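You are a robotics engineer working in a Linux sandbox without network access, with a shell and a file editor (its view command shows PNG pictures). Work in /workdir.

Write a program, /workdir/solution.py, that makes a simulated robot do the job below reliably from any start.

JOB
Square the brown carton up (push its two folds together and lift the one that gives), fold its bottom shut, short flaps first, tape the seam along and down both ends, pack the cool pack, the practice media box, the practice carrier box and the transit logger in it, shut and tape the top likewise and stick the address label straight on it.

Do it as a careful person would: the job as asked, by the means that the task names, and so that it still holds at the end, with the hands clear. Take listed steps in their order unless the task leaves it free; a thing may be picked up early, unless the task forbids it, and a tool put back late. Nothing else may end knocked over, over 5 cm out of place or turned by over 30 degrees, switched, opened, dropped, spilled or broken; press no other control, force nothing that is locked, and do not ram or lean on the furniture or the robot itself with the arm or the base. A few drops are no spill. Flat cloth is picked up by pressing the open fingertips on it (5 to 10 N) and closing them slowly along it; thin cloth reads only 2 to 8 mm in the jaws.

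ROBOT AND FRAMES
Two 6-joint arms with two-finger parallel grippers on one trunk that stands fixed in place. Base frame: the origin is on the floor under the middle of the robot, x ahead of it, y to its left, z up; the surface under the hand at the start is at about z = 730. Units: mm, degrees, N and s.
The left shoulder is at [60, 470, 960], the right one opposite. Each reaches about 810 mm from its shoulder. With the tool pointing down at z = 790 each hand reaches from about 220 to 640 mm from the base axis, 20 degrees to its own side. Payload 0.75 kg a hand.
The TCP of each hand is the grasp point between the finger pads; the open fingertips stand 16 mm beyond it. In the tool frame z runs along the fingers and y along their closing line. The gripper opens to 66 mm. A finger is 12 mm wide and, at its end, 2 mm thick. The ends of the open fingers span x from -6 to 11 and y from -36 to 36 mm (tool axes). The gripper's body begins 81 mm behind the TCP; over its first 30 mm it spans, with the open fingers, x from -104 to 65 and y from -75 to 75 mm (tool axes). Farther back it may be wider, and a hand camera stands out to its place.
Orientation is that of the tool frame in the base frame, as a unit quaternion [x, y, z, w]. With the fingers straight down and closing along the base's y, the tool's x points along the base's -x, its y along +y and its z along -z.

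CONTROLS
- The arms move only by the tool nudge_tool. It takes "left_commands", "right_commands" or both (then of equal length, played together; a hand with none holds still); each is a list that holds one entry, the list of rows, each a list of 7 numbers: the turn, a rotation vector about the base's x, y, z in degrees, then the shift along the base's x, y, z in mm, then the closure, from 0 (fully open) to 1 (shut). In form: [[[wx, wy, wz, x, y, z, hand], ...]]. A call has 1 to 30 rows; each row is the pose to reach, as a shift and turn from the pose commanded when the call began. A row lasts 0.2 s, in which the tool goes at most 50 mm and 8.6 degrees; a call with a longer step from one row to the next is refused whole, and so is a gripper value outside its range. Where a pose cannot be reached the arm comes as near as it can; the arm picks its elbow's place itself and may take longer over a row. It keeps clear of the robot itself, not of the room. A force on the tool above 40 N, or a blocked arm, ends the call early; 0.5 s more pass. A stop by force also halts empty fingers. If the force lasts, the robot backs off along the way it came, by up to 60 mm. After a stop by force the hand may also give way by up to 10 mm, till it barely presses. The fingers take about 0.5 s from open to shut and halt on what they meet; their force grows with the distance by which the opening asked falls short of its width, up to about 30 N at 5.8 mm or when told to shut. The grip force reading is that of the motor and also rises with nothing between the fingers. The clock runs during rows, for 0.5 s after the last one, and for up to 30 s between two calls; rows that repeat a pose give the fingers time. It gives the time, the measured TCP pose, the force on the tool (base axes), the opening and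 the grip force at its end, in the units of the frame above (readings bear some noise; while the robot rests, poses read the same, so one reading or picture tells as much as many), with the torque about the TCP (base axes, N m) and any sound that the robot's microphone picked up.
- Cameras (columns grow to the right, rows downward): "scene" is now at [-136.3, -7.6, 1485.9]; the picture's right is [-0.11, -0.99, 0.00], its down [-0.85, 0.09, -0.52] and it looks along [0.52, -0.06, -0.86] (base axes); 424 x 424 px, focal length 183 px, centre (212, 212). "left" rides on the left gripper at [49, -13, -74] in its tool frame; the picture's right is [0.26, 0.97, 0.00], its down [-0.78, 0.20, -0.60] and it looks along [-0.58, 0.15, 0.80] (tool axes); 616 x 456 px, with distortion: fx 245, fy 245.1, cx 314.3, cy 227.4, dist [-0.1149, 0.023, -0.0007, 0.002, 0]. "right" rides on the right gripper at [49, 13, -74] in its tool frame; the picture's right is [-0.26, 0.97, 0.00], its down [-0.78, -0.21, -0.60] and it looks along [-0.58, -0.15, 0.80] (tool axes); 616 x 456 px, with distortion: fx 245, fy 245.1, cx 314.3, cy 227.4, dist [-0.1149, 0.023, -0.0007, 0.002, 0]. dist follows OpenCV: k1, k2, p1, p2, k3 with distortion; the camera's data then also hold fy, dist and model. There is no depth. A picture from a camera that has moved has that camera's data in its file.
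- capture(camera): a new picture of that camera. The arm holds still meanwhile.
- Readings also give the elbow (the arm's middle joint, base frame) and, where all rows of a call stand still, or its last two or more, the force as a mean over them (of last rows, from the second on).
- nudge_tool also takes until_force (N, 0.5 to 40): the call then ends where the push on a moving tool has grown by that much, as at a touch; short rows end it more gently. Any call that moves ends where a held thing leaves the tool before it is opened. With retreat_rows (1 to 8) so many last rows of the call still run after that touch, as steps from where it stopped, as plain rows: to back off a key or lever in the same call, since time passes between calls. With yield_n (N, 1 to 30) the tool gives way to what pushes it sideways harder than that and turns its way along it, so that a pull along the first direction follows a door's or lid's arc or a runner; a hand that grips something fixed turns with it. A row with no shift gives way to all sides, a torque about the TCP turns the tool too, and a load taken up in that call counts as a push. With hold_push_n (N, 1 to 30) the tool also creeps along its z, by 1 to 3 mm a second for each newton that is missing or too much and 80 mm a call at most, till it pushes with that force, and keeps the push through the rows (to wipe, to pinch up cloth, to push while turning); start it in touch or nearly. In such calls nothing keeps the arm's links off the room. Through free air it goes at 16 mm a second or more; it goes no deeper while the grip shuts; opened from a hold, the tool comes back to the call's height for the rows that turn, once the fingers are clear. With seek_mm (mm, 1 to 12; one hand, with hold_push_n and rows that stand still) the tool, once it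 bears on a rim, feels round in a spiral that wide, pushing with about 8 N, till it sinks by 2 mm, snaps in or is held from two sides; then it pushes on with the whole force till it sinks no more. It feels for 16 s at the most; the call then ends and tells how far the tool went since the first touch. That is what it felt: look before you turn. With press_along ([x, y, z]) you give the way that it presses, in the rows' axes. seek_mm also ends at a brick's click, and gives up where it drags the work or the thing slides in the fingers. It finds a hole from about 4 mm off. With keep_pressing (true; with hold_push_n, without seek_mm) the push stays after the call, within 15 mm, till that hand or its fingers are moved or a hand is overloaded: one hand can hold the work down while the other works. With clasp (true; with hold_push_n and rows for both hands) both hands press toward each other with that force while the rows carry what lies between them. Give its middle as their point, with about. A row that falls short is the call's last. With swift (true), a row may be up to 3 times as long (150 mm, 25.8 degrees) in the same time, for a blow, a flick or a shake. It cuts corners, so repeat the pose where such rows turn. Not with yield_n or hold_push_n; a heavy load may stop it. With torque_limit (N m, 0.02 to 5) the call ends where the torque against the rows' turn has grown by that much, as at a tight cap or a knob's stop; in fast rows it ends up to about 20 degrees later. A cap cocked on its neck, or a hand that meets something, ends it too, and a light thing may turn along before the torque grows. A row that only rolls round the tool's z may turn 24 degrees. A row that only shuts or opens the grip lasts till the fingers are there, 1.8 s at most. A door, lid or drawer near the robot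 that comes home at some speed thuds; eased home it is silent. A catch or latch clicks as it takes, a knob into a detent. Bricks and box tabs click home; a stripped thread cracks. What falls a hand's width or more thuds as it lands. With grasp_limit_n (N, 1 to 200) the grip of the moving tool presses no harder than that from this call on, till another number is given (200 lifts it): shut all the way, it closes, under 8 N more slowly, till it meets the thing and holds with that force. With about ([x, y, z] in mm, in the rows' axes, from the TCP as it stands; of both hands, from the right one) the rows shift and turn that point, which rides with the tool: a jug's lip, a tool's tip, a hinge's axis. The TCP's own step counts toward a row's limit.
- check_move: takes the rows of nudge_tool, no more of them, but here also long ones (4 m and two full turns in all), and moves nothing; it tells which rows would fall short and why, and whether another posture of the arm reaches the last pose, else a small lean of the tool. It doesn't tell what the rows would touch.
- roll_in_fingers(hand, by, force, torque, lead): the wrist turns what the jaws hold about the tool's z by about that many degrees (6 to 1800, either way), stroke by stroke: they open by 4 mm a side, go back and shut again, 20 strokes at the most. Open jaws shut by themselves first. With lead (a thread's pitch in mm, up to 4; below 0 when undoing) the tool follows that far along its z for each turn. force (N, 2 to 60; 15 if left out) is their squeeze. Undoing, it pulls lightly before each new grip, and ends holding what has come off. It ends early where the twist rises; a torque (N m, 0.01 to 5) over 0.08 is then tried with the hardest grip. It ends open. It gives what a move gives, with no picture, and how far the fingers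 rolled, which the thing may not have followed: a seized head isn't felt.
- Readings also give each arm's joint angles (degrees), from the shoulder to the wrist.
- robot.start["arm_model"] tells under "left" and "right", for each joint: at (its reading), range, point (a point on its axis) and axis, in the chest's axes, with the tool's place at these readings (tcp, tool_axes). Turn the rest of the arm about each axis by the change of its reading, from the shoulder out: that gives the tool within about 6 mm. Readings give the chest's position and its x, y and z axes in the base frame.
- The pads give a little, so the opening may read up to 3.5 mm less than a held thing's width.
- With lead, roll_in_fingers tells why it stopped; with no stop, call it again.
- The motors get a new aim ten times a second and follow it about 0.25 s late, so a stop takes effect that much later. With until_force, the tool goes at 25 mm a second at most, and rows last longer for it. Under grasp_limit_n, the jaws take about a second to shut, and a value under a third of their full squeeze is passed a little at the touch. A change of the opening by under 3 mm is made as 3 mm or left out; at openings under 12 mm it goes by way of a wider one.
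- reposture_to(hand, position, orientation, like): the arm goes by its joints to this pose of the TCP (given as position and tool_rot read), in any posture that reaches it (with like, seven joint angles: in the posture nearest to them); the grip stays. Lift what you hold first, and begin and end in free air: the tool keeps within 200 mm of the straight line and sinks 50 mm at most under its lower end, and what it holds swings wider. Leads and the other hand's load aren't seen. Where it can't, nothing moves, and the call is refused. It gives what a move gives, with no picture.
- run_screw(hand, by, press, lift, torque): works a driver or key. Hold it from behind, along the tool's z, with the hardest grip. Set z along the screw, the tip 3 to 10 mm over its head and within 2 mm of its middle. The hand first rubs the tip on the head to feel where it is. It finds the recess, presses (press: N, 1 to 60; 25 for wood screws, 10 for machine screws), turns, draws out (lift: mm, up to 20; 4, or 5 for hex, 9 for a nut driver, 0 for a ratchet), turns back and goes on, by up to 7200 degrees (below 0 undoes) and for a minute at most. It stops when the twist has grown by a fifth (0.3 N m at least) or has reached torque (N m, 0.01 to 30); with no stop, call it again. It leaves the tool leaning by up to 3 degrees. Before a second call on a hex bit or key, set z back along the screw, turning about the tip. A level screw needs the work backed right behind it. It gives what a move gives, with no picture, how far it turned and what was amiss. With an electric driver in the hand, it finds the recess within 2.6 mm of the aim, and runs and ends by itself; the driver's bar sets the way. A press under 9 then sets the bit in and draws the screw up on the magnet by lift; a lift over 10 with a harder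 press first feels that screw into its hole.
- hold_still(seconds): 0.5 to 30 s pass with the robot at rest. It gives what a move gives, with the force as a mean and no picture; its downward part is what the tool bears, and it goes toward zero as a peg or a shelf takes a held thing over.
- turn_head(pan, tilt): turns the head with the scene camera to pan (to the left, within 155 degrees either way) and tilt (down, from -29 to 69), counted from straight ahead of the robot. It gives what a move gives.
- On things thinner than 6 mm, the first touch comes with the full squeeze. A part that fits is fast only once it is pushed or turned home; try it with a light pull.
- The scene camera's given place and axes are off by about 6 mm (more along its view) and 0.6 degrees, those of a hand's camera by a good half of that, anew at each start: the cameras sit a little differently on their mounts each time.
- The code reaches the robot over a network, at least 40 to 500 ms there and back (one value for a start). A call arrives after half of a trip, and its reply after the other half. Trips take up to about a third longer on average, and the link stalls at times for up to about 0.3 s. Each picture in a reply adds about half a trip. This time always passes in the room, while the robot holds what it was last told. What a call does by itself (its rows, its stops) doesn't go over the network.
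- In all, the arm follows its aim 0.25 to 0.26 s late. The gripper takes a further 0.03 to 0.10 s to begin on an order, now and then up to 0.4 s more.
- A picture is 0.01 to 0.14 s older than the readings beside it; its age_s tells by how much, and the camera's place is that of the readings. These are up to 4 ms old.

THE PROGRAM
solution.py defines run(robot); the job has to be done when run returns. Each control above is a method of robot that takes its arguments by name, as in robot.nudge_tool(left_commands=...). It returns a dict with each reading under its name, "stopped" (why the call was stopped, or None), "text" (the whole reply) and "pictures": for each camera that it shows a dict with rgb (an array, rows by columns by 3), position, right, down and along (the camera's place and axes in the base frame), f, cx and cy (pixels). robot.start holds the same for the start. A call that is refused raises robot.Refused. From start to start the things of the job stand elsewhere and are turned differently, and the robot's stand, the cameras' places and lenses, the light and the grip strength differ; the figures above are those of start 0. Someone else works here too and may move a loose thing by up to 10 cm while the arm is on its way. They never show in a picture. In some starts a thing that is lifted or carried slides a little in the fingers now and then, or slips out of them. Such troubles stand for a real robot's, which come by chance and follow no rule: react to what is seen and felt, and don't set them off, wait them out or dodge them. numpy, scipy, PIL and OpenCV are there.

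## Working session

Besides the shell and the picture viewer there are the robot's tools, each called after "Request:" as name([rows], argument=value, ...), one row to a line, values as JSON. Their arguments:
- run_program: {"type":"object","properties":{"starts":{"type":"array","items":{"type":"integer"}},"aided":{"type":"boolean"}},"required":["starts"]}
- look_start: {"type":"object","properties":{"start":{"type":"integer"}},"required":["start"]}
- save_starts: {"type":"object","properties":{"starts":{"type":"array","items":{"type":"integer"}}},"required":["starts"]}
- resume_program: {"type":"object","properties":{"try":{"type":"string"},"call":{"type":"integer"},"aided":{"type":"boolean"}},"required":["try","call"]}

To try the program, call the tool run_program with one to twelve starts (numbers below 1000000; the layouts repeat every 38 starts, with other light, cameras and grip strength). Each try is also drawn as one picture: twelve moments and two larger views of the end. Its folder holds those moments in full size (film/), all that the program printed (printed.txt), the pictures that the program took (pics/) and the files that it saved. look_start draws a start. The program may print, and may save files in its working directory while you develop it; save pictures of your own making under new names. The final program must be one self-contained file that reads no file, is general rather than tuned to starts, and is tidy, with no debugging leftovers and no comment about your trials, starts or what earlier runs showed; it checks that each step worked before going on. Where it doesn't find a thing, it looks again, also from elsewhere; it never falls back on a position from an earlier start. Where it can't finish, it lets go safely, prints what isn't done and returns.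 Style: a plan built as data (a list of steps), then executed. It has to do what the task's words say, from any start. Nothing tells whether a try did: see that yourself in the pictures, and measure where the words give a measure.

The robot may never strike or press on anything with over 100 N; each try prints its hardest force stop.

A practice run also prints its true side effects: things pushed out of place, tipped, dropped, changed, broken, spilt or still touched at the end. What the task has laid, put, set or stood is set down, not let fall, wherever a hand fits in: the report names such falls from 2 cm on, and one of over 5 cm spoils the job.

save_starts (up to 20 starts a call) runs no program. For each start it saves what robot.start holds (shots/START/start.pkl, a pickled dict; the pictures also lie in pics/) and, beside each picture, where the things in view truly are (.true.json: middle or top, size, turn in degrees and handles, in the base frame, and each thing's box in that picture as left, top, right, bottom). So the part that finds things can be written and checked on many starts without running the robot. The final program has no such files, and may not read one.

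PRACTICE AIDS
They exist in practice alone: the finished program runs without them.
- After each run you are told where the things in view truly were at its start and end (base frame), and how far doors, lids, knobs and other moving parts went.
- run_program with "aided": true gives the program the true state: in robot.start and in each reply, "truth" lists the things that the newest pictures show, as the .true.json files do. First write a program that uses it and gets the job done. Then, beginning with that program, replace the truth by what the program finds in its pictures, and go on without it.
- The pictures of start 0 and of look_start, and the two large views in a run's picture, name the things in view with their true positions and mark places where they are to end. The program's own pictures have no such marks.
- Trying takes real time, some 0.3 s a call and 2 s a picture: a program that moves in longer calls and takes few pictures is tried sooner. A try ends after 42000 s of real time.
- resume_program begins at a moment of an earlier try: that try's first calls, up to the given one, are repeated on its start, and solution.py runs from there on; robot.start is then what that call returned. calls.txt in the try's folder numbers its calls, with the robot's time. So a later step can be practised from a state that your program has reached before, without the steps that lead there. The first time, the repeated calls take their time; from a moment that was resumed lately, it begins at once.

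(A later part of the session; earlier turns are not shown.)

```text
truly, at the end (base frame, mm): brown carton middle [329.0, -139.0, 856.0], turned -73.0 degrees; cool pack middle [567.0, 276.0, 742.0], turned 180.0 degrees; brown carton inside top [402.0, -116.0, 901.0], turned -73.0 degrees; practice media box middle [572.0, 369.0, 749.0], turned 0.0 degrees; practice carrier box middle [452.0, 278.0, 743.0], turned 90.0 degrees; transit logger middle [401.0, 369.0, 739.0], turned -120.0 degrees; address label middle [375.0, -485.0, 806.0], turned -90.0 degrees; brown carton right wall middle [436.0, -224.0, 856.0], turned to 88.6 degrees (shut 90.0, open 0.0); brown carton left wall middle [369.0, -11.0, 856.0], turned to 88.6 degrees (shut 90.0, open 0.0); brown carton right bottom flap middle [425.0, -188.0, 903.0], turned to 90.0 degrees (shut 90.0, open 0.0); brown carton left bottom flap middle [380.0, -47.0, 903.0], turned to 90.0 degrees (shut 90.0, open 0.0); blue tape gun middle [448.0, -341.0, 759.0], turned 10.0 degrees; brown carton back bottom flap middle [440.0, -108.0, 907.0], turned to 90.3 degrees (shut 90.0, open 0.0); brown carton front bottom flap middle [365.0, -127.0, 907.0], turned to 90.2 degrees (shut 90.0, open 0.0); brown carton right top flap middle [436.0, -224.0, 772.0], turned to -0.0 degrees (shut 90.0, open 0.0); brown carton left top flap middle [369.0, -11.0, 772.0], turned to 0.0 degrees (shut 90.0, open 0.0)
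truly, parts that move: brown carton back bottom flap turns from 90 (shut) to 0 (open) degrees: 0 at the start, 0 to 90.3 on the way, 90.3 at the end; brown carton back wall turns from 90 (shut) to 0 (open) degrees: 178 at the start, 45 to 178 on the way, 91.4 at the end; brown carton front bottom flap turns from 90 (shut) to 0 (open) degrees: 0 at the start, 0 to 90.3 on the way, 90.2 at the end; brown carton left bottom flap turns from 90 (shut) to 0 (open) degrees: 0 at the start, 0 to 108.9 on the way, 90 at the end; brown carton back top flap turns from 90 (shut) to 0 (open) degrees: 0 at the start, -0.9 to 1.9 on the way, 1.9 at the end; brown carton left wall turns from 90 (shut) to 0 (open) degrees: 2 at the start, 2 to 135 on the way, 88.6 at the end; brown carton front top flap turns from 90 (shut) to 0 (open) degrees: 0 at the start, -3.2 to 2.9 on the way, 0.1 at the end; brown carton left top flap turns from 90 (shut) to 0 (open) degrees: 0 at the start, 0 to 0 on the way, 0 at the end
Traceback (most recent call last):
  File "solution.py", line 2144, in run
    pickle.dump((step.name,SPY.n,SPY.yaw,SPY.shift,[flat({k:v for k,v in vars(h).items() if k!='rig'}) for h in holders()]),open(f'ck{i}.pkl','wb'))
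    ~~~~~~~~~~~^^^^^^^^^^^^^^^^^^^^^^^^^^^^^^^^^^^^^^^^^^^^^^^^^^^^^^^^^^^^^^^^^^^^^^^^^^^^^^^^^^^^^^^^^^^^^^^^^^^^^^^^^^^^^^^^^^^^^^^^^^^^^^^^^^^^^
_pickle.PicklingError: Can't pickle <class '<run_path>.HeldGun'>: import of module '<run_path>' failed

start 13: the program crashed; ended at 521 s after 326 calls; force stops 0; side effects: none; picture: runs/103_start13/film.png
truly, at the start (base frame, mm): brown carton middle [370.0, 35.0, 732.0], turned -90.0 degrees; cool pack middle [318.0, 259.0, 742.0], turned 113.0 degrees; brown carton inside top [325.0, 35.0, 808.0], turned -90.0 degrees; practice media box middle [284.0, 453.0, 749.0], turned -33.0 degrees; practice carrier box middle [514.0, 202.0, 743.0], turned -33.0 degrees; transit logger middle [403.0, 440.0, 739.0], turned 143.0 degrees; address label middle [325.0, -485.0, 806.0], turned -90.0 degrees; brown carton left wall middle [370.0, 70.0, 738.0], turned to 2.0 degrees (shut 90.0, open 0.0); brown carton back wall middle [370.0, -115.0, 741.0], turned to 178.0 degrees (shut 90.0, open 0.0); brown carton front bottom flap middle [281.0, 35.0, 732.0], turned to 0.0 degrees (shut 90.0, open 0.0); brown carton left bottom flap middle [285.0, 70.0, 738.0], turned to 0.0 degrees (shut 90.0, open 0.0); brown carton back bottom flap middle [281.0, -115.0, 741.0], turned to 0.0 degrees (shut 90.0, open 0.0); brown carton front top flap middle [459.0, 35.0, 732.0], turned to 0.0 degrees (shut 90.0, open 0.0); brown carton left top flap middle [455.0, 70.0, 738.0], turned to 0.0 degrees (shut 90.0, open 0.0); brown carton back top flap middle [459.0, -115.0, 741.0], turned to 0.0 degrees (shut 90.0, open 0.0); blue tape gun middle [394.0, -341.0, 759.0], turned 10.0 degrees
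truly, at the end (base frame, mm): brown carton middle [334.0, -143.0, 856.0], turned -71.0 degrees; cool pack middle [553.0, 286.0, 742.0], turned -92.0 degrees; brown carton inside top [407.0, -118.0, 901.0], turned -71.0 degrees; practice media box middle [284.0, 453.0, 749.0], turned -33.0 degrees; practice carrier box middle [533.0, 435.0, 743.0], turned 90.0 degrees; transit logger middle [403.0, 440.0, 739.0], turned 143.0 degrees; address label middle [325.0, -485.0, 806.0], turned -90.0 degrees; brown carton left wall middle [371.0, -14.0, 856.0], turned to 88.6 degrees (shut 90.0, open 0.0); brown carton left bottom flap middle [383.0, -50.0, 903.0], turned to 90.0 degrees (shut 90.0, open 0.0); brown carton right bottom flap middle [432.0, -189.0, 903.0], turned to 90.0 degrees (shut 90.0, open 0.0); brown carton right wall middle [444.0, -226.0, 856.0], turned to 88.6 degrees (shut 90.0, open 0.0); brown carton front bottom flap middle [370.0, -131.0, 907.0], turned to 90.2 degrees (shut 90.0, open 0.0); brown carton back bottom flap middle [445.0, -109.0, 907.0], turned to 90.3 degrees (shut 90.0, open 0.0); brown carton left top flap middle [371.0, -14.0, 772.0], turned to 0.0 degrees (shut 90.0, open 0.0); blue tape gun middle [405.0, -348.0, 759.0], turned 11.0 degrees; brown carton right top flap middle [444.0, -226.0, 772.0], turned to 0.0 degrees (shut 90.0, open 0.0)
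truly, parts that move: brown carton left wall turns from 90 (shut) to 0 (open) degrees: 2 at the start, 2 to 135 on the way, 88.6 at the end; brown carton back wall turns from 90 (shut) to 0 (open) degrees: 178 at the start, 45 to 178 on the way, 91.4 at the end; brown carton front bottom flap turns from 90 (shut) to 0 (open) degrees: 0 at the start, 0 to 90.3 on the way, 90.2 at the end; brown carton left bottom flap turns from 90 (shut) to 0 (open) degrees: 0 at the start, 0 to 108.4 on the way, 90 at the end; brown carton back bottom flap turns from 90 (shut) to 0 (open) degrees: 0 at the start, 0 to 90.3 on the way, 90.3 at the end; brown carton front top flap turns from 90 (shut) to 0 (open) degrees: 0 at the start, -2.2 to 1.3 on the way, -0.3 at the end; brown carton left top flap turns from 90 (shut) to 0 (open) degrees: 0 at the start, 0 to 0 on the way, 0 at the end; brown carton back top flap turns from 90 (shut) to 0 (open) degrees: 0 at the start, 0 to 3.2 on the way, 2.7 at the end
Traceback (most recent call last):
  File "solution.py", line 2144, in run
    pickle.dump((step.name,SPY.n,SPY.yaw,SPY.shift,[flat({k:v for k,v in vars(h).items() if k!='rig'}) for h in holders()]),open(f'ck{i}.pkl','wb'))
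    ~~~~~~~~~~~^^^^^^^^^^^^^^^^^^^^^^^^^^^^^^^^^^^^^^^^^^^^^^^^^^^^^^^^^^^^^^^^^^^^^^^^^^^^^^^^^^^^^^^^^^^^^^^^^^^^^^^^^^^^^^^^^^^^^^^^^^^^^^^^^^^^^
_pickle.PicklingError: Can't pickle <class '<run_path>.HeldGun'>: import of module '<run_path>' failed

start 14: the program crashed; ended at 574 s after 366 calls; force stops 0; side effects: none; picture: runs/103_start14/film.png
truly, at the start (base frame, mm): brown carton middle [463.0, -82.0, 732.0], turned -86.0 degrees; cool pack middle [310.0, 312.0, 742.0], turned -128.0 degrees; brown carton inside top [418.0, -85.0, 808.0], turned -86.0 degrees; practice media box middle [458.0, 332.0, 749.0], turned -142.0 degrees; practice carrier box middle [512.0, 125.0, 743.0], turned -79.0 degrees; transit logger middle [331.0, 84.0, 739.0], turned 100.0 degrees; address label middle [426.0, -641.0, 806.0], turned -54.0 degrees; brown carton front bottom flap middle [374.0, -88.0, 732.0], turned to 0.0 degrees (shut 90.0, open 0.0); brown carton left bottom flap middle [376.0, -52.0, 738.0], turned to 0.0 degrees (shut 90.0, open 0.0); brown carton back bottom flap middle [384.0, -237.0, 741.0], turned to 0.0 degrees (shut 90.0, open 0.0); brown carton left wall middle [461.0, -47.0, 738.0], turned to 2.0 degrees (shut 90.0, open 0.0); brown carton back wall middle [473.0, -231.0, 741.0], turned to 178.0 degrees (shut 90.0, open 0.0); brown carton left top flap middle [545.0, -41.0, 738.0], turned to 0.0 degrees (shut 90.0, open 0.0); brown carton front top flap middle [552.0, -76.0, 732.0], turned to 0.0 degrees (shut 90.0, open 0.0); brown carton back top flap middle [561.0, -226.0, 741.0], turned to 0.0 degrees (shut 90.0, open 0.0); blue tape gun middle [437.0, -417.0, 759.0], turned 10.0 degrees
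truly, at the end (base frame, mm): brown carton middle [338.0, -136.0, 856.0], turned -71.0 degrees; cool pack middle [310.0, 312.0, 742.0], turned -128.0 degrees; brown carton inside top [411.0, -111.0, 901.0], turned -71.0 degrees; practice media box middle [457.0, 303.0, 749.0], turned -142.0 degrees; practice carrier box middle [564.0, 248.0, 743.0], turned -44.0 degrees; transit logger middle [464.0, 234.0, 739.0], turned -179.0 degrees; address label middle [426.0, -641.0, 806.0], turned -54.0 degrees; brown carton right wall middle [449.0, -220.0, 856.0], turned to 87.5 degrees (shut 90.0, open 0.0); brown carton right bottom flap middle [438.0, -183.0, 903.0], turned to 90.0 degrees (shut 90.0, open 0.0); brown carton left wall middle [375.0, -8.0, 856.0], turned to 87.5 degrees (shut 90.0, open 0.0); brown carton left bottom flap middle [386.0, -45.0, 903.0], turned to 90.0 degrees (shut 90.0, open 0.0); brown carton back bottom flap middle [449.0, -104.0, 907.0], turned to 90.3 degrees (shut 90.0, open 0.0); brown carton front bottom flap middle [374.0, -124.0, 907.0], turned to 90.0 degrees (shut 90.0, open 0.0); brown carton right top flap middle [449.0, -220.0, 772.0], turned to 0.0 degrees (shut 90.0, open 0.0); brown carton left top flap middle [375.0, -8.0, 772.0], turned to 0.0 degrees (shut 90.0, open 0.0); blue tape gun middle [445.0, -417.0, 759.0], turned 10.0 degrees
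truly, parts that move: brown carton front bottom flap turns from 90 (shut) to 0 (open) degrees: 0 at the start, 0 to 90.3 on the way, 90 at the end; brown carton left bottom flap turns from 90 (shut) to 0 (open) degrees: 0 at the start, 0 to 107.9 on the way, 90 at the end; brown carton back bottom flap turns from 90 (shut) to 0 (open) degrees: 0 at the start, 0 to 90.3 on the way, 90.3 at the end; brown carton left wall turns from 90 (shut) to 0 (open) degrees: 2 at the start, 2 to 135 on the way, 87.5 at the end; brown carton back wall turns from 90 (shut) to 0 (open) degrees: 178 at the start, 45 to 178 on the way, 92.5 at the end; brown carton left top flap turns from 90 (shut) to 0 (open) degrees: 0 at the start, 0 to 0 on the way, 0 at the end; brown carton front top flap turns from 90 (shut) to 0 (open) degrees: 0 at the start, -1.4 to 2.2 on the way, -0.6 at the end; brown carton back top flap turns from 90 (shut) to 0 (open) degrees: 0 at the start, -1.8 to 3.9 on the way, 1.9 at the end
open the flat carton: stopped in row 5 (left hand): the held thing left the tool
Traceback (most recent call last):
  File "solution.py", line 2144, in run
    pickle.dump((step.name,SPY.n,SPY.yaw,SPY.shift,[flat({k:v for k,v in vars(h).items() if k!='rig'}) for h in holders()]),open(f'ck{i}.pkl','wb'))
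    ~~~~~~~~~~~^^^^^^^^^^^^^^^^^^^^^^^^^^^^^^^^^^^^^^^^^^^^^^^^^^^^^^^^^^^^^^^^^^^^^^^^^^^^^^^^^^^^^^^^^^^^^^^^^^^^^^^^^^^^^^^^^^^^^^^^^^^^^^^^^^^^^
_pickle.PicklingError: Can't pickle <class '<run_path>.HeldGun'>: import of module '<run_path>' failed

start 16: the program ran to its end; ended at 729 s after 484 calls; force stops 0; side effects: course gun is still touched; picture: runs/103_start16/film.png
truly, at the start (base frame, mm): brown carton middle [370.0, -65.0, 732.0], turned -90.0 degrees; cool pack middle [404.0, 352.0, 742.0], turned 96.0 degrees; brown carton inside top [325.0, -65.0, 808.0], turned -90.0 degrees; practice media box middle [285.0, 332.0, 749.0], turned -175.0 degrees; practice carrier box middle [471.0, 323.0, 743.0], turned -92.0 degrees; transit logger middle [493.0, 140.0, 739.0], turned 63.0 degrees; address label middle [325.0, -585.0, 806.0], turned -90.0 degrees; brown carton back wall middle [370.0, -215.0, 741.0], turned to 178.0 degrees (shut 90.0, open 0.0); brown carton back top flap middle [459.0, -215.0, 741.0], turned to 0.0 degrees (shut 90.0, open 0.0); brown carton back bottom flap middle [281.0, -215.0, 741.0], turned to 0.0 degrees (shut 90.0, open 0.0); brown carton left wall middle [370.0, -30.0, 738.0], turned to 2.0 degrees (shut 90.0, open 0.0); brown carton front top flap middle [459.0, -65.0, 732.0], turned to 0.0 degrees (shut 90.0, open 0.0); brown carton front bottom flap middle [281.0, -65.0, 732.0], turned to 0.0 degrees (shut 90.0, open 0.0); brown carton left top flap middle [455.0, -30.0, 738.0], turned to 0.0 degrees (shut 90.0, open 0.0); brown carton left bottom flap middle [285.0, -30.0, 738.0], turned to 0.0 degrees (shut 90.0, open 0.0); blue tape gun middle [394.0, -441.0, 759.0], turned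 10.0 degrees
truly, at the end (base frame, mm): brown carton middle [349.0, -158.0, 856.0], turned -72.0 degrees; cool pack middle [404.0, 352.0, 742.0], turned 96.0 degrees; brown carton inside top [422.0, -135.0, 901.0], turned -72.0 degrees; practice media box middle [285.0, 332.0, 749.0], turned -175.0 degrees; practice carrier box middle [471.0, 323.0, 743.0], turned -92.0 degrees; transit logger middle [577.0, 340.0, 739.0], turned 88.0 degrees; address label middle [325.0, -585.0, 806.0], turned -90.0 degrees; brown carton right wall middle [457.0, -241.0, 856.0], turned to 89.7 degrees (shut 90.0, open 0.0); brown carton right bottom flap middle [445.0, -205.0, 903.0], turned to 90.0 degrees (shut 90.0, open 0.0); brown carton left wall middle [387.0, -29.0, 856.0], turned to 89.7 degrees (shut 90.0, open 0.0); brown carton left bottom flap middle [399.0, -65.0, 903.0], turned to 90.0 degrees (shut 90.0, open 0.0); brown carton back bottom flap middle [459.0, -123.0, 907.0], turned to 90.3 degrees (shut 90.0, open 0.0); brown carton front bottom flap middle [385.0, -147.0, 907.0], turned to 90.2 degrees (shut 90.0, open 0.0); brown carton right top flap middle [457.0, -241.0, 772.0], turned to 0.2 degrees (shut 90.0, open 0.0); brown carton left top flap middle [387.0, -29.0, 772.0], turned to 0.0 degrees (shut 90.0, open 0.0); brown carton back wall middle [495.0, -111.0, 856.0], turned to 90.3 degrees (shut 90.0, open 0.0)
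truly, parts that move: brown carton back wall turns from 90 (shut) to 0 (open) degrees: 178 at the start, 45 to 178 on the way, 90.3 at the end; brown carton back top flap turns from 90 (shut) to 0 (open) degrees: 0 at the start, -2.8 to 5.8 on the way, 2 at the end; brown carton back bottom flap turns from 90 (shut) to 0 (open) degrees: 0 at the start, -1.5 to 90.3 on the way, 90.3 at the end; brown carton left wall turns from 90 (shut) to 0 (open) degrees: 2 at the start, 2 to 135 on the way, 89.7 at the end; brown carton front top flap turns from 90 (shut) to 0 (open) degrees: 0 at the start, -1.9 to 0.9 on the way, -0.9 at the end; brown carton front bottom flap turns from 90 (shut) to 0 (open) degrees: 0 at the start, -1.5 to 90.3 on the way, 90.2 at the end; brown carton left top flap turns from 90 (shut) to 0 (open) degrees: 0 at the start, 0 to 0 on the way, 0 at the end; brown carton left bottom flap turns from 90 (shut) to 0 (open) degrees: 0 at the start, 0 to 108.4 on the way, 90 at the end
open the flat carton: neither fold gave
tape the bottom: stopped in row 14 (right hand): the held thing left the tool
tape the bottom: the tape gun is not to be seen
tape the bottom: the tape gun is not to be seen
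tape the bottom: the tape gun is not to be seen
tape the bottom: the tape gun is not to be seen
GAVE UP at 7

start 17: the program crashed; ended at 605 s after 356 calls; force stops 0; side effects: none; picture: runs/103_start17/film.png
truly, at the start (base frame, mm): brown carton middle [389.0, -73.0, 732.0], turned -81.0 degrees; cool pack middle [428.0, 172.0, 742.0], turned 39.0 degrees; brown carton inside top [345.0, -80.0, 808.0], turned -81.0 degrees; practice media box middle [403.0, 315.0, 749.0], turned 99.0 degrees; practice carrier box middle [548.0, 163.0, 743.0], turned 98.0 degrees; transit logger middle [291.0, 179.0, 739.0], turned -119.0 degrees; address label middle [357.0, -603.0, 806.0], turned -87.0 degrees; brown carton front bottom flap middle [301.0, -87.0, 732.0], turned to 0.0 degrees (shut 90.0, open 0.0); brown carton back bottom flap middle [324.0, -235.0, 741.0], turned to 0.0 degrees (shut 90.0, open 0.0); brown carton left bottom flap middle [299.0, -52.0, 738.0], turned to 0.0 degrees (shut 90.0, open 0.0); brown carton back wall middle [412.0, -221.0, 741.0], turned to 178.0 degrees (shut 90.0, open 0.0); brown carton left wall middle [383.0, -38.0, 738.0], turned to 2.0 degrees (shut 90.0, open 0.0); brown carton left top flap middle [467.0, -25.0, 738.0], turned to 0.0 degrees (shut 90.0, open 0.0); brown carton front top flap middle [477.0, -59.0, 732.0], turned to 0.0 degrees (shut 90.0, open 0.0); brown carton back top flap middle [500.0, -207.0, 741.0], turned to 0.0 degrees (shut 90.0, open 0.0); blue tape gun middle [491.0, -424.0, 759.0], turned 5.0 degrees
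truly, at the end (base frame, mm): brown carton middle [339.0, -137.0, 856.0], turned -71.0 degrees; cool pack middle [325.0, 293.0, 742.0], turned 90.0 degrees; brown carton inside top [411.0, -113.0, 901.0], turned -71.0 degrees; practice media box middle [390.0, 329.0, 749.0], turned 98.0 degrees; practice carrier box middle [548.0, 304.0, 743.0], turned 88.0 degrees; transit logger middle [487.0, 337.0, 739.0], turned -90.0 degrees; address label middle [357.0, -603.0, 806.0], turned -87.0 degrees; brown carton left wall middle [376.0, -8.0, 856.0], turned to 89.0 degrees (shut 90.0, open 0.0); brown carton right wall middle [448.0, -220.0, 856.0], turned to 89.0 degrees (shut 90.0, open 0.0); brown carton left bottom flap middle [388.0, -44.0, 903.0], turned to 90.0 degrees (shut 90.0, open 0.0); brown carton right bottom flap middle [436.0, -183.0, 903.0], turned to 90.0 degrees (shut 90.0, open 0.0); brown carton back bottom flap middle [449.0, -102.0, 907.0], turned to 90.3 degrees (shut 90.0, open 0.0); brown carton front bottom flap middle [375.0, -125.0, 907.0], turned to 90.1 degrees (shut 90.0, open 0.0); brown carton right top flap middle [448.0, -220.0, 772.0], turned to -0.0 degrees (shut 90.0, open 0.0); brown carton left top flap middle [376.0, -8.0, 772.0], turned to 0.0 degrees (shut 90.0, open 0.0); blue tape gun middle [493.0, -423.0, 759.0], turned 6.0 degrees
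truly, parts that move: brown carton front bottom flap turns from 90 (shut) to 0 (open) degrees: 0 at the start, -1.5 to 90.3 on the way, 90.1 at the end; brown carton back bottom flap turns from 90 (shut) to 0 (open) degrees: 0 at the start, -1.5 to 90.3 on the way, 90.3 at the end; brown carton left bottom flap turns from 90 (shut) to 0 (open) degrees: 0 at the start, 0 to 108.2 on the way, 90 at the end; brown carton back wall turns from 90 (shut) to 0 (open) degrees: 178 at the start, 45 to 178 on the way, 91 at the end; brown carton left wall turns from 90 (shut) to 0 (open) degrees: 2 at the start, 2 to 135 on the way, 89 at the end; brown carton left top flap turns from 90 (shut) to 0 (open) degrees: 0 at the start, 0 to 0 on the way, 0 at the end; brown carton front top flap turns from 90 (shut) to 0 (open) degrees: 0 at the start, -2.2 to 3.2 on the way, -0.5 at the end; brown carton back top flap turns from 90 (shut) to 0 (open) degrees: 0 at the start, -0.9 to 7 on the way, 2 at the end
Traceback (most recent call last):
  File "solution.py", line 2144, in run
    pickle.dump((step.name,SPY.n,SPY.yaw,SPY.shift,[flat({k:v for k,v in vars(h).items() if k!='rig'}) for h in holders()]),open(f'ck{i}.pkl','wb'))
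    ~~~~~~~~~~~^^^^^^^^^^^^^^^^^^^^^^^^^^^^^^^^^^^^^^^^^^^^^^^^^^^^^^^^^^^^^^^^^^^^^^^^^^^^^^^^^^^^^^^^^^^^^^^^^^^^^^^^^^^^^^^^^^^^^^^^^^^^^^^^^^^^^
_pickle.PicklingError: Can't pickle <class '<run_path>.HeldGun'>: import of module '<run_path>' failed

start 18: the program crashed; ended at 434 s after 293 calls; force stops 0; side effects: none; picture: runs/103_start18/film.png
truly, at the start (base frame, mm): brown carton middle [442.0, 77.0, 732.0], turned -99.0 degrees; cool pack middle [413.0, 399.0, 742.0], turned -87.0 degrees; brown carton inside top [398.0, 84.0, 808.0], turned -99.0 degrees; practice media box middle [492.0, 517.0, 749.0], turned -47.0 degrees; practice carrier box middle [490.0, 285.0, 743.0], turned 168.0 degrees; transit logger middle [301.0, 316.0, 739.0], turned -87.0 degrees; address label middle [411.0, -482.0, 806.0], turned -98.0 degrees; brown carton back bottom flap middle [332.0, -57.0, 741.0], turned to 0.0 degrees (shut 90.0, open 0.0); brown carton back wall middle [419.0, -71.0, 741.0], turned to 178.0 degrees (shut 90.0, open 0.0); brown carton front bottom flap middle [355.0, 91.0, 732.0], turned to 0.0 degrees (shut 90.0, open 0.0); brown carton left bottom flap middle [364.0, 125.0, 738.0], turned to 0.0 degrees (shut 90.0, open 0.0); brown carton left wall middle [448.0, 112.0, 738.0], turned to 2.0 degrees (shut 90.0, open 0.0); brown carton back top flap middle [507.0, -84.0, 741.0], turned to 0.0 degrees (shut 90.0, open 0.0); brown carton front top flap middle [530.0, 64.0, 732.0], turned to 0.0 degrees (shut 90.0, open 0.0); brown carton left top flap middle [532.0, 99.0, 738.0], turned to 0.0 degrees (shut 90.0, open 0.0); blue tape gun middle [453.0, -319.0, 759.0], turned -6.0 degrees
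truly, at the end (base frame, mm): brown carton middle [339.0, -138.0, 856.0], turned -72.0 degrees; cool pack middle [413.0, 399.0, 742.0], turned -87.0 degrees; brown carton inside top [412.0, -115.0, 901.0], turned -72.0 degrees; practice media box middle [492.0, 517.0, 749.0], turned -47.0 degrees; practice carrier box middle [490.0, 285.0, 743.0], turned 168.0 degrees; transit logger middle [301.0, 316.0, 739.0], turned -87.0 degrees; address label middle [411.0, -482.0, 806.0], turned -98.0 degrees; brown carton right wall middle [446.0, -221.0, 856.0], turned to 89.8 degrees (shut 90.0, open 0.0); brown carton right bottom flap middle [434.0, -185.0, 903.0], turned to 90.0 degrees (shut 90.0, open 0.0); brown carton left wall middle [378.0, -8.0, 856.0], turned to 89.8 degrees (shut 90.0, open 0.0); brown carton left bottom flap middle [390.0, -44.0, 903.0], turned to 90.0 degrees (shut 90.0, open 0.0); blue tape gun middle [457.0, -319.0, 759.0], turned -6.0 degrees; brown carton front bottom flap middle [375.0, -126.0, 907.0], turned to 90.2 degrees (shut 90.0, open 0.0); brown carton back bottom flap middle [449.0, -103.0, 907.0], turned to 90.3 degrees (shut 90.0, open 0.0); brown carton right top flap middle [445.0, -221.0, 772.0], turned to 0.1 degrees (shut 90.0, open 0.0); brown carton left top flap middle [378.0, -8.0, 772.0], turned to 0.0 degrees (shut 90.0, open 0.0)
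truly, parts that move: brown carton back bottom flap turns from 90 (shut) to 0 (open) degrees: 0 at the start, 0 to 90.3 on the way, 90.3 at the end; brown carton back wall turns from 90 (shut) to 0 (open) degrees: 178 at the start, 45 to 178 on the way, 90.2 at the end; brown carton front bottom flap turns from 90 (shut) to 0 (open) degrees: 0 at the start, 0 to 90.3 on the way, 90.2 at the end; brown carton left bottom flap turns from 90 (shut) to 0 (open) degrees: 0 at the start, 0 to 108.7 on the way, 90 at the end; brown carton left wall turns from 90 (shut) to 0 (open) degrees: 2 at the start, 2 to 135 on the way, 89.8 at the end; brown carton back top flap turns from 90 (shut) to 0 (open) degrees: 0 at the start, -1.2 to 5.8 on the way, 1.2 at the end; brown carton front top flap turns from 90 (shut) to 0 (open) degrees: 0 at the start, -1.4 to 2.9 on the way, -0.1 at the end; brown carton left top flap turns from 90 (shut) to 0 (open) degrees: 0 at the start, 0 to 0 on the way, 0 at the end
Traceback (most recent call last):
  File "solution.py", line 2144, in run
    pickle.dump((step.name,SPY.n,SPY.yaw,SPY.shift,[flat({k:v for k,v in vars(h).items() if k!='rig'}) for h in holders()]),open(f'ck{i}.pkl','wb'))
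    ~~~~~~~~~~~^^^^^^^^^^^^^^^^^^^^^^^^^^^^^^^^^^^^^^^^^^^^^^^^^^^^^^^^^^^^^^^^^^^^^^^^^^^^^^^^^^^^^^^^^^^^^^^^^^^^^^^^^^^^^^^^^^^^^^^^^^^^^^^^^^^^^
_pickle.PicklingError: Can't pickle <class '<run_path>.HeldGun'>: import of module '<run_path>' failed

start 19: the program crashed; ended at 597 s after 356 calls; force stops 0; side effects: none; picture: runs/103_start19/film.png
truly, at the start (base frame, mm): brown carton middle [410.0, -29.0, 732.0], turned -92.0 degrees; cool pack middle [353.0, 244.0, 742.0], turned 2.0 degrees; brown carton inside top [365.0, -27.0, 808.0], turned -92.0 degrees; practice media box middle [412.0, 423.0, 749.0], turned 166.0 degrees; practice carrier box middle [480.0, 211.0, 743.0], turned -71.0 degrees; transit logger middle [533.0, 326.0, 739.0], turned -61.0 degrees; address label middle [340.0, -570.0, 806.0], turned -88.0 degrees; brown carton back bottom flap middle [315.0, -175.0, 741.0], turned to 0.0 degrees (shut 90.0, open 0.0); brown carton back wall middle [404.0, -178.0, 741.0], turned to 178.0 degrees (shut 90.0, open 0.0); brown carton front bottom flap middle [321.0, -25.0, 732.0], turned to 0.0 degrees (shut 90.0, open 0.0); brown carton left bottom flap middle [326.0, 10.0, 738.0], turned to 0.0 degrees (shut 90.0, open 0.0); brown carton left wall middle [411.0, 6.0, 738.0], turned to 2.0 degrees (shut 90.0, open 0.0); brown carton back top flap middle [493.0, -182.0, 741.0], turned to 0.0 degrees (shut 90.0, open 0.0); brown carton front top flap middle [499.0, -32.0, 732.0], turned to 0.0 degrees (shut 90.0, open 0.0); brown carton left top flap middle [496.0, 3.0, 738.0], turned to 0.0 degrees (shut 90.0, open 0.0); blue tape gun middle [424.0, -371.0, 759.0], turned 14.0 degrees
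truly, at the end (base frame, mm): brown carton middle [336.0, -141.0, 856.0], turned -70.0 degrees; cool pack middle [304.0, 379.0, 742.0], turned 90.0 degrees; brown carton inside top [408.0, -114.0, 901.0], turned -70.0 degrees; practice media box middle [412.0, 423.0, 749.0], turned 166.0 degrees; practice carrier box middle [562.0, 441.0, 743.0], turned 0.0 degrees; transit logger middle [533.0, 326.0, 739.0], turned -61.0 degrees; address label middle [340.0, -570.0, 806.0], turned -88.0 degrees; brown carton left wall middle [370.0, -10.0, 856.0], turned to 89.6 degrees (shut 90.0, open 0.0); brown carton left bottom flap middle [383.0, -46.0, 903.0], turned to 90.0 degrees (shut 90.0, open 0.0); brown carton right wall middle [446.0, -220.0, 856.0], turned to 89.6 degrees (shut 90.0, open 0.0); brown carton right bottom flap middle [433.0, -184.0, 903.0], turned to 90.0 degrees (shut 90.0, open 0.0); brown carton back bottom flap middle [444.0, -102.0, 907.0], turned to 90.3 degrees (shut 90.0, open 0.0); brown carton front bottom flap middle [372.0, -128.0, 907.0], turned to 90.2 degrees (shut 90.0, open 0.0); brown carton left top flap middle [370.0, -10.0, 772.0], turned to 0.0 degrees (shut 90.0, open 0.0); brown carton right top flap middle [446.0, -220.0, 772.0], turned to -0.0 degrees (shut 90.0, open 0.0); blue tape gun middle [425.0, -371.0, 759.0], turned 13.0 degrees
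truly, parts that move: brown carton back bottom flap turns from 90 (shut) to 0 (open) degrees: 0 at the start, 0 to 90.3 on the way, 90.3 at the end; brown carton back wall turns from 90 (shut) to 0 (open) degrees: 178 at the start, 45 to 178 on the way, 90.4 at the end; brown carton front bottom flap turns from 90 (shut) to 0 (open) degrees: 0 at the start, 0 to 90.3 on the way, 90.2 at the end; brown carton left bottom flap turns from 90 (shut) to 0 (open) degrees: 0 at the start, 0 to 108.6 on the way, 90 at the end; brown carton left wall turns from 90 (shut) to 0 (open) degrees: 2 at the start, 2 to 135 on the way, 89.6 at the end; brown carton back top flap turns from 90 (shut) to 0 (open) degrees: 0 at the start, -0.8 to 6.8 on the way, 2.1 at the end; brown carton front top flap turns from 90 (shut) to 0 (open) degrees: 0 at the start, -1.7 to 2.6 on the way, 0 at the end; brown carton left top flap turns from 90 (shut) to 0 (open) degrees: 0 at the start, 0 to 0 on the way, 0 at the end
open the flat carton: neither fold gave
Traceback (most recent call last):
  File "solution.py", line 2144, in run
    pickle.dump((step.name,SPY.n,SPY.yaw,SPY.shift,[flat({k:v for k,v in vars(h).items() if k!='rig'}) for h in holders()]),open(f'ck{i}.pkl','wb'))
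    ~~~~~~~~~~~^^^^^^^^^^^^^^^^^^^^^^^^^^^^^^^^^^^^^^^^^^^^^^^^^^^^^^^^^^^^^^^^^^^^^^^^^^^^^^^^^^^^^^^^^^^^^^^^^^^^^^^^^^^^^^^^^^^^^^^^^^^^^^^^^^^^^
_pickle.PicklingError: Can't pickle <class '<run_path>.HeldGun'>: import of module '<run_path>' failed
```

```bash
cd /workdir && sed -n '/^def run/,$p' dev/addon.py; grep -n "def flat" -A14 dev/addon.py; grep -n "STOP\|!!\|^==" runs/103_start16/log.txt | tail -20
```

```text
def run(robot):
    global JOB,SPY
    SPY=Spy(robot); JOB=job=Job(SPY); t0=time.time(); first=0
    if STATE:
        name,SPY.n,SPY.yaw,SPY.shift,state=pickle.loads(zlib.decompress(base64.b64decode(STATE))); first=[s.name for s in PLAN].index(FIRST or name)
        for h,d in zip(holders(),state): vars(h).update(grow(d))
    for i,step in list(enumerate(PLAN+[Step('end',None)]))[first:]:
        if i>first:
            job.rig.read(SPY.hold_still(seconds=.5))
            pickle.dump((step.name,SPY.n,SPY.yaw,SPY.shift,[flat({k:v for k,v in vars(h).items() if k!='rig'}) for h in holders()]),open(f'ck{i}.pkl','wb'))
        log('==',i,step.name,'call',SPY.n,'clock %.0f'%SPY.clock,time.strftime('%T'))
        if i>LAST or not step.action: break
        def action(*a):
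            try: return step.action(*a)
            except Trouble as t: log('!!',t); raise
            except Exception: import traceback; log('!!',traceback.format_exc()); raise
        if not perform(job,step._replace(action=action,tries=min(step.tries,TRIES))): print('GAVE UP at',i); break
        if i==0 and SPY.all:
            P=[(true_place(t,SPY.all,1),p) for t,p in job.places.items()]; A=np.array([a[:2] for a,p in P if a is not None]); B=np.array([p[:2] for a,p in P if a is not None]); a,b=A-A.mean(0),B-B.mean(0)
            SPY.yaw=bearing((a[:,0]*b[:,1]-a[:,1]*b[:,0]).sum(),(a*b).sum()); SPY.shift=vec(*B.mean(0),0)-rot_z(SPY.yaw)@vec(*A.mean(0),0)
            log('frame',SPY.yaw,SPY.shift,*[t.name[-11:]+I(p[:3])+I(p[:2]-true_place(t,SPY.all)[:2]) for t,p in job.places.items() if true_place(t,SPY.all) is not None])
84:def flat(o):
85-    if isinstance(o,Thing): return ('thing',o.name)
86-    if isinstance(o,Arm): return ('arm',o.name)
87-    if isinstance(o,dict): return ('dict',[(flat(k),flat(v)) for k,v in o.items()])
88-    if isinstance(o,(tuple,list,set)): return (type(o).__name__,[flat(x) for x in o])
89-    return ('raw',o)
90-def grow(o):
91-    k,v=o
92-    if k=='raw': return v
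93-    if k=='thing': return THINGS[v]
94-    if k=='arm': return getattr(JOB.rig,v)
95-    if k=='dict': return {grow(a):grow(b) for a,b in v}
96-    v=[grow(x) for x in v]; return {'tuple':tuple,'list':list,'set':set}[k](v) if k in('tuple','list','set') else globals()[k](*v)
97-def holders(): return [JOB,*JOB.rig.arms,*JOB.rig.cameras.values()]
98-def run(robot):
1:== 0 calibrate and find the things call 0 clock 0 00:35:01
10:== 1 open the flat carton call 26 clock 39 00:35:53
51:!! neither fold gave
73:== 2 square it up call 109 clock 161 00:38:17
88:== 3 stand it bottom up call 130 clock 196 00:38:59
100:== 4 fold the short bottom flaps call 148 clock 221 00:39:34
112:== 5 fold the far bottom flap call 165 clock 243 00:40:00
131:== 6 fold the near bottom flap call 186 clock 282 00:40:46
141:== 7 tape the bottom call 201 clock 308 00:41:15
238:  STOP 335 stopped in row 14 (right hand): the held thing left the tool; the commanded pose is now the measured one
239:!! stopped in row 14 (right hand): the held thing left the tool
259:!! the tape gun is not to be seen
282:!! the tape gun is not to be seen
302:!! the tape gun is not to be seen
322:!! the tape gun is not to be seen
```

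View /workdir/runs/103_start16/film.png

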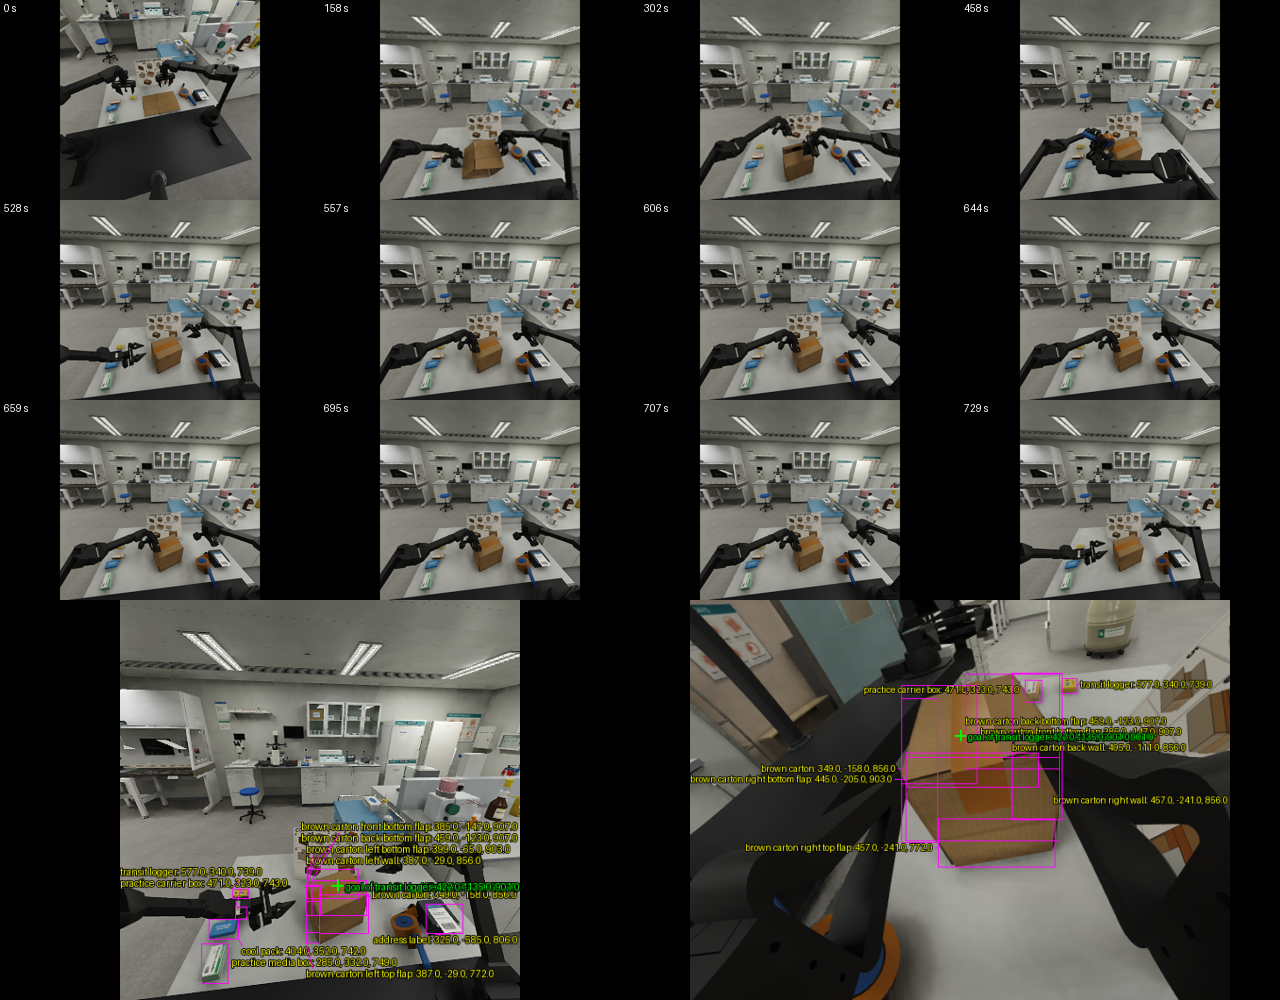

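```bash
cd /workdir && sed -i "s/if k!='rig'/if k not in('rig','gun')/" dev/addon.py && sed -n 141,262p runs/103_start16/log.txt | cut -c1-210 | awk 'NR<22 || NR>78'; ls runs/103_start16/pics | tail -5; ls runs/103_start16/film
```

```text
== 7 tape the bottom call 201 clock 308 00:41:15
202 314 t slide_box:1351 l[0 170 48]e[0 0 1] r[0 -171 47]e[0 0 0]  
  box [356 -38 12 126] s0 [45 54 85 85] 0.98 T[359 -38 12 126] p90 r0 s-2 bb52 fb46 lb88 rb88
206 316 m slide_box:1351 l[-2 136 -24]e[-2 -1 -2] r[0 -140 -21]e[0 -2 1]  
  box [356 -38 14 126] s0 [45 54 85 85] 0.98 T[359 -38 12 126] p90 r-0 s-2 bb52 fb46 lb88 rb88
211 319 s slide_box:1351 l[6 136 -21]e[2 0 1] r[-4 -137 -23]e[1 0 -1]  
212 321 m slide_box:1353 l[4 115 -18]e[4 0 4] r[0 -114 -24]e[0 2 -2]  
213 324 m slide_box:1354 l[22 24 -15]e[5 1 4] r[34 -205 -20]e[-1 1 -1]  
214 325 m slide_box:1355 l[22 24 -18]e[4 0 5] r[34 -205 -24]e[0 1 -2]  
215 328 m slide_box:1356 l[15 79 51]e[1 0 3] r[38 -257 48]e[0 4 0]  
  box [409 -118 18 126] s0 [45 54 85 85] 0.98 T[411 -116 19 126] p90 r0 s-0 bb50 fb46 lb86 rb87
219 332 t tape_seam:1789 l[-5 170 50]e[1 0 3] r[-164 -319 73]e[0 2 0]  
221 341 t tape_seam:1790 l[-2 71 97]e[1 1 0] r[-164 -319 73]e[0 1 0]  
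  box [409 -117 18 126] s0 [45 54 85 85] 0.98 T[411 -116 19 126] p90 r0 s-0 bb50 fb46 lb86 rb87
225 343 m tape_seam:1791 l[-6 69 60]e[-3 -1 -3] r[-164 -320 73]e[0 1 0]  
227 345 s tape_seam:1792 l[-4 71 65]e[-1 1 1] r[-164 -320 73]e[0 1 0]  
228 348 m tape_seam:1793 l[0 71 5]e[0 1 4] r[-164 -320 73]e[0 1 0]  
  box [411 -117 19 126] s0 [90 90 90 90] 0.99 T[412 -115 19 126] p90 r-0 s-0 bb90 fb89 lb90 rb90
232 352 t take_gun:1711 l[386 -50 182]e[-1 1 3] r[359 -462 98]e[-1 0 -1]g38  
  find tape gun [315 -471 10] T[312 -471 11 29 0]
235 354 m take_gun:1711 l[387 -50 182]e[-1 1 3] r[358 -463 47]e[-2 0 1]g38  
  gun [-2.8  1.6] [3 5 9] T[2 0 12 -2 2]
306 453 m roll:1639 l[58 93 7]e[-2 1 5]g0F[-6 5 25] r[34 189 183]e[1 4 -6]g19 rip roller[2 100 10] 
307 458 m down_the_end:1658 l[58 93 7]e[-2 1 5]g0F[-7 4 25] r[30 237 174]e[-1 2 2]g19  roller[-1 134 8] R[-3 142 5]w[-2 -1] T[413 -116 19 127] p90 r-0 s-0 bb90 fb90 lb90 held[328 136 -73 385 89]
  gun [-2.3 -1.5] [1 -5 8] T[2 -1 12 -2 -1]
310 463 m down_the_end:1660 l[58 93 7]e[-2 1 5]g0F[-6 4 25] r[33 280 117]e[3 -1 7]g19  roller[5 133 -11] R[8 133 -9]w[-1 -1] T[413 -116 19 127] p90 r-0 s-0 bb90 fb90 lb90 held[312 187 -70 316 91]
  gun [-2.4 -1.3] [1 -4 8] T[1 0 13 -1 -1]
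313 465 m down_the_end:1665 l[58 93 7]e[-2 1 5]g0F[-6 3 26] r[32 277 104]e[2 0 -1]g19  roller[3 125 -17] R[6 126 -19]w[-1 -2] T[413 -116 19 126] p90 r-0 s-0 bb90 fb90 lb90 held[312 185 -70 300 91]
  gun [-2.3 -2.1] [1 -7 8] T[2 -2 13 -1 -2]
316 466 m down_the_end:1665 l[58 93 7]e[-2 1 5]g0F[-5 3 23] r[32 277 104]e[2 0 -4]g19F[2 21 -8]  roller[3 124 -17] R[6 127 -18]w[-1 -2] T[413 -116 19 126] p90 r-0 s-0 bb90 fb90 lb90 held[312 184 -70 301 91]
  gun [-2.5 -2.2] [0 -7 8] T[2 -1 13 -1 -2]
319 468 m down_the_end:1665 l[58 93 7]e[-2 1 5]g0F[-6 2 24] r[34 274 105]e[3 -2 -8]g19 rip roller[2 123 -18] R[3 128 -22]w[-2 -3] T[413 -116 19 126] p90 r-0 s-0 bb90 fb90 lb90 held[315 182 -71 303 91]
  gun [-2.5 -2.7] [0 -9 8] T[2 -1 13 -2 -3]
322 471 m down_the_end:1673 l[58 93 7]e[-2 1 5]g0F[-5 3 24] r[34 267 87]e[4 -3 3]g19 rip roller[4 121 -43] R[4 127 -48]w[-2 -3] T[413 -116 19 126] p90 r-0 s-0 bb90 fb90 lb90 held[317 174 -71 287 91]
  gun [-2.5 -1.6] [1 -5 8] T[2 -1 14 -2 -3]
326 480 m cut:1685 l[58 92 7]e[-2 0 5]g0F[-6 3 24] r[35 193 135]e[4 -3 -2]g20 snap roller[5 117 -45] R[5 133 -52]w[-2 -6] T[413 -116 19 126] p90 r-0 s-0 bb90 fb90 lb90 held[348 88 -70 350 91]
329 489 m cut:1686 l[58 93 7]e[-2 1 5]g0F[-6 4 24] r[30 -195 250]e[0 -2 1]g19  roller[-1 -148 61] R[13 -149 58]w[2 -2] T[413 -116 19 127] p90 r-0 s-0 bb90 fb90 lb90 held[473 -305 68 468 93]
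331 492 m tape_seam:1803 l[58 94 46]e[-2 2 -5]g0 r[29 -194 250]e[0 -1 1]g19  roller[-1 -148 60] 
332 498 t put_back:1735 l[58 94 46]e[-2 2 -5]g0 r[-209 -317 355]e[-1 0 2]g19  roller[-16 -298 324] 
334 507 t put_back:1736 l[58 94 46]e[-2 2 -5]g0 r[-308 -190 106]e[1 0 1]g19  roller[-233 -256 -65] 
  STOP 335 stopped in row 14 (right hand): the held thing left the tool; the commanded pose is now the measured one
!! stopped in row 14 (right hand): the held thing left the tool
336 511 m let_go:1994 l[55 94 46]e[-4 1 0]g12 r[-209 -225 20]e[0 1 -2]g12  
337 513 m let_go:1995 l[67 111 57]e[-7 0 -6]g12 r[-188 -232 38]e[-1 1 -2]g12  
338 514 m let_go:1996 l[74 135 81]e[-8 1 -7]g12 r[-185 -257 65]e[10 0 -22]g12  
339 520 t let_go:2000 l[95 475 73]e[-6 2 -1] r[-167 -320 73]e[1 0 0]  
  box [411 -117 19 126] s4 [90 90 90 90] 0.98 T[412 -116 19 126] p90 r-0 s-0 bb90 fb90 lb90 rb90
343 528 t inspect:1393 l[0 184 52]e[0 -1 -5] r[-1 -184 56]e[-1 1 0]  
  box [411 -113 20 126] s4 [84 85 95 81] 0.98 T[412 -116 19 126] p90 r-0 s-0 bb90 fb90 lb90 rb90
347 534 t tape_seam:1789 l[2 180 52]e[0 -1 -5] r[-174 -320 72]e[1 0 -1]  
348 538 t tape_seam:1790 l[0 71 95]e[0 1 -2] r[-174 -320 72]e[1 0 -1]  
  box [409 -115 17 126] s4 [84 85 90 81] 0.98 T[412 -116 19 126] p90 r0 s-0 bb90 fb90 lb90 rb90
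352 540 m tape_seam:1791 l[-1 69 64]e[-1 -1 0] r[-158 -326 72]e[1 0 -1]  
352 540 s tape_seam:1792 l[-1 69 64]e[-1 -1 0] r[-158 -326 72]e[1 0 -1]  
353 543 m tape_seam:1793 l[1 69 5]e[1 -1 3]F[1 0 26] r[-158 -326 72]e[1 0 -1]  
  box [413 -119 18 126] s4 [90 90 90 90] 0.98 T[415 -119 19 126] p90 r0 s-0 bb90 fb90 lb90 rb90
357 548 t take_gun:1711 l[389 -49 182]e[1 -1 3]F[1 1 25] r[303 -397 97]e[1 0 -2]g38  
359 548 m take_gun:1711 l[389 -49 182]e[1 -1 3]F[1 1 25] r[303 -397 97]e[1 0 -2]g38  
360 552 t take_gun:1711 l[390 -49 182]e[1 -1 3]F[1 1 26] r[410 -362 269]e[0 -1 -1]  
363 555 t take_gun:1711 l[390 -49 182]e[1 -1 3]F[1 1 25] r[364 -618 228]e[0 1 2]  
366 557 t take_gun:1711 l[390 -49 182]e[1 -1 3]F[0 1 24] r[355 -475 249]e[0 -1 0]  
!! the tape gun is not to be seen
369 559 m let_go:1994 l[1 70 13]e[1 -4 8] r[-168 -320 72]e[-1 0 0]  
370 560 m let_go:1995 l[1 85 30]e[-1 -1 -4] r[-165 -306 102]e[0 2 0]  
371 562 m let_go:1996 l[8 108 73]e[-1 -1 -6] r[-172 -330 102]e[0 1 0]  
512_scene.png
513_left.json
513_left.png
514_right.json
514_right.png
00_0s.png
01_158s.png
02_302s.png
03_458s.png
04_528s.png
05_557s.png
06_606s.png
07_644s.png
08_659s.png
09_695s.png
10_707s.png
11_729s.png
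```

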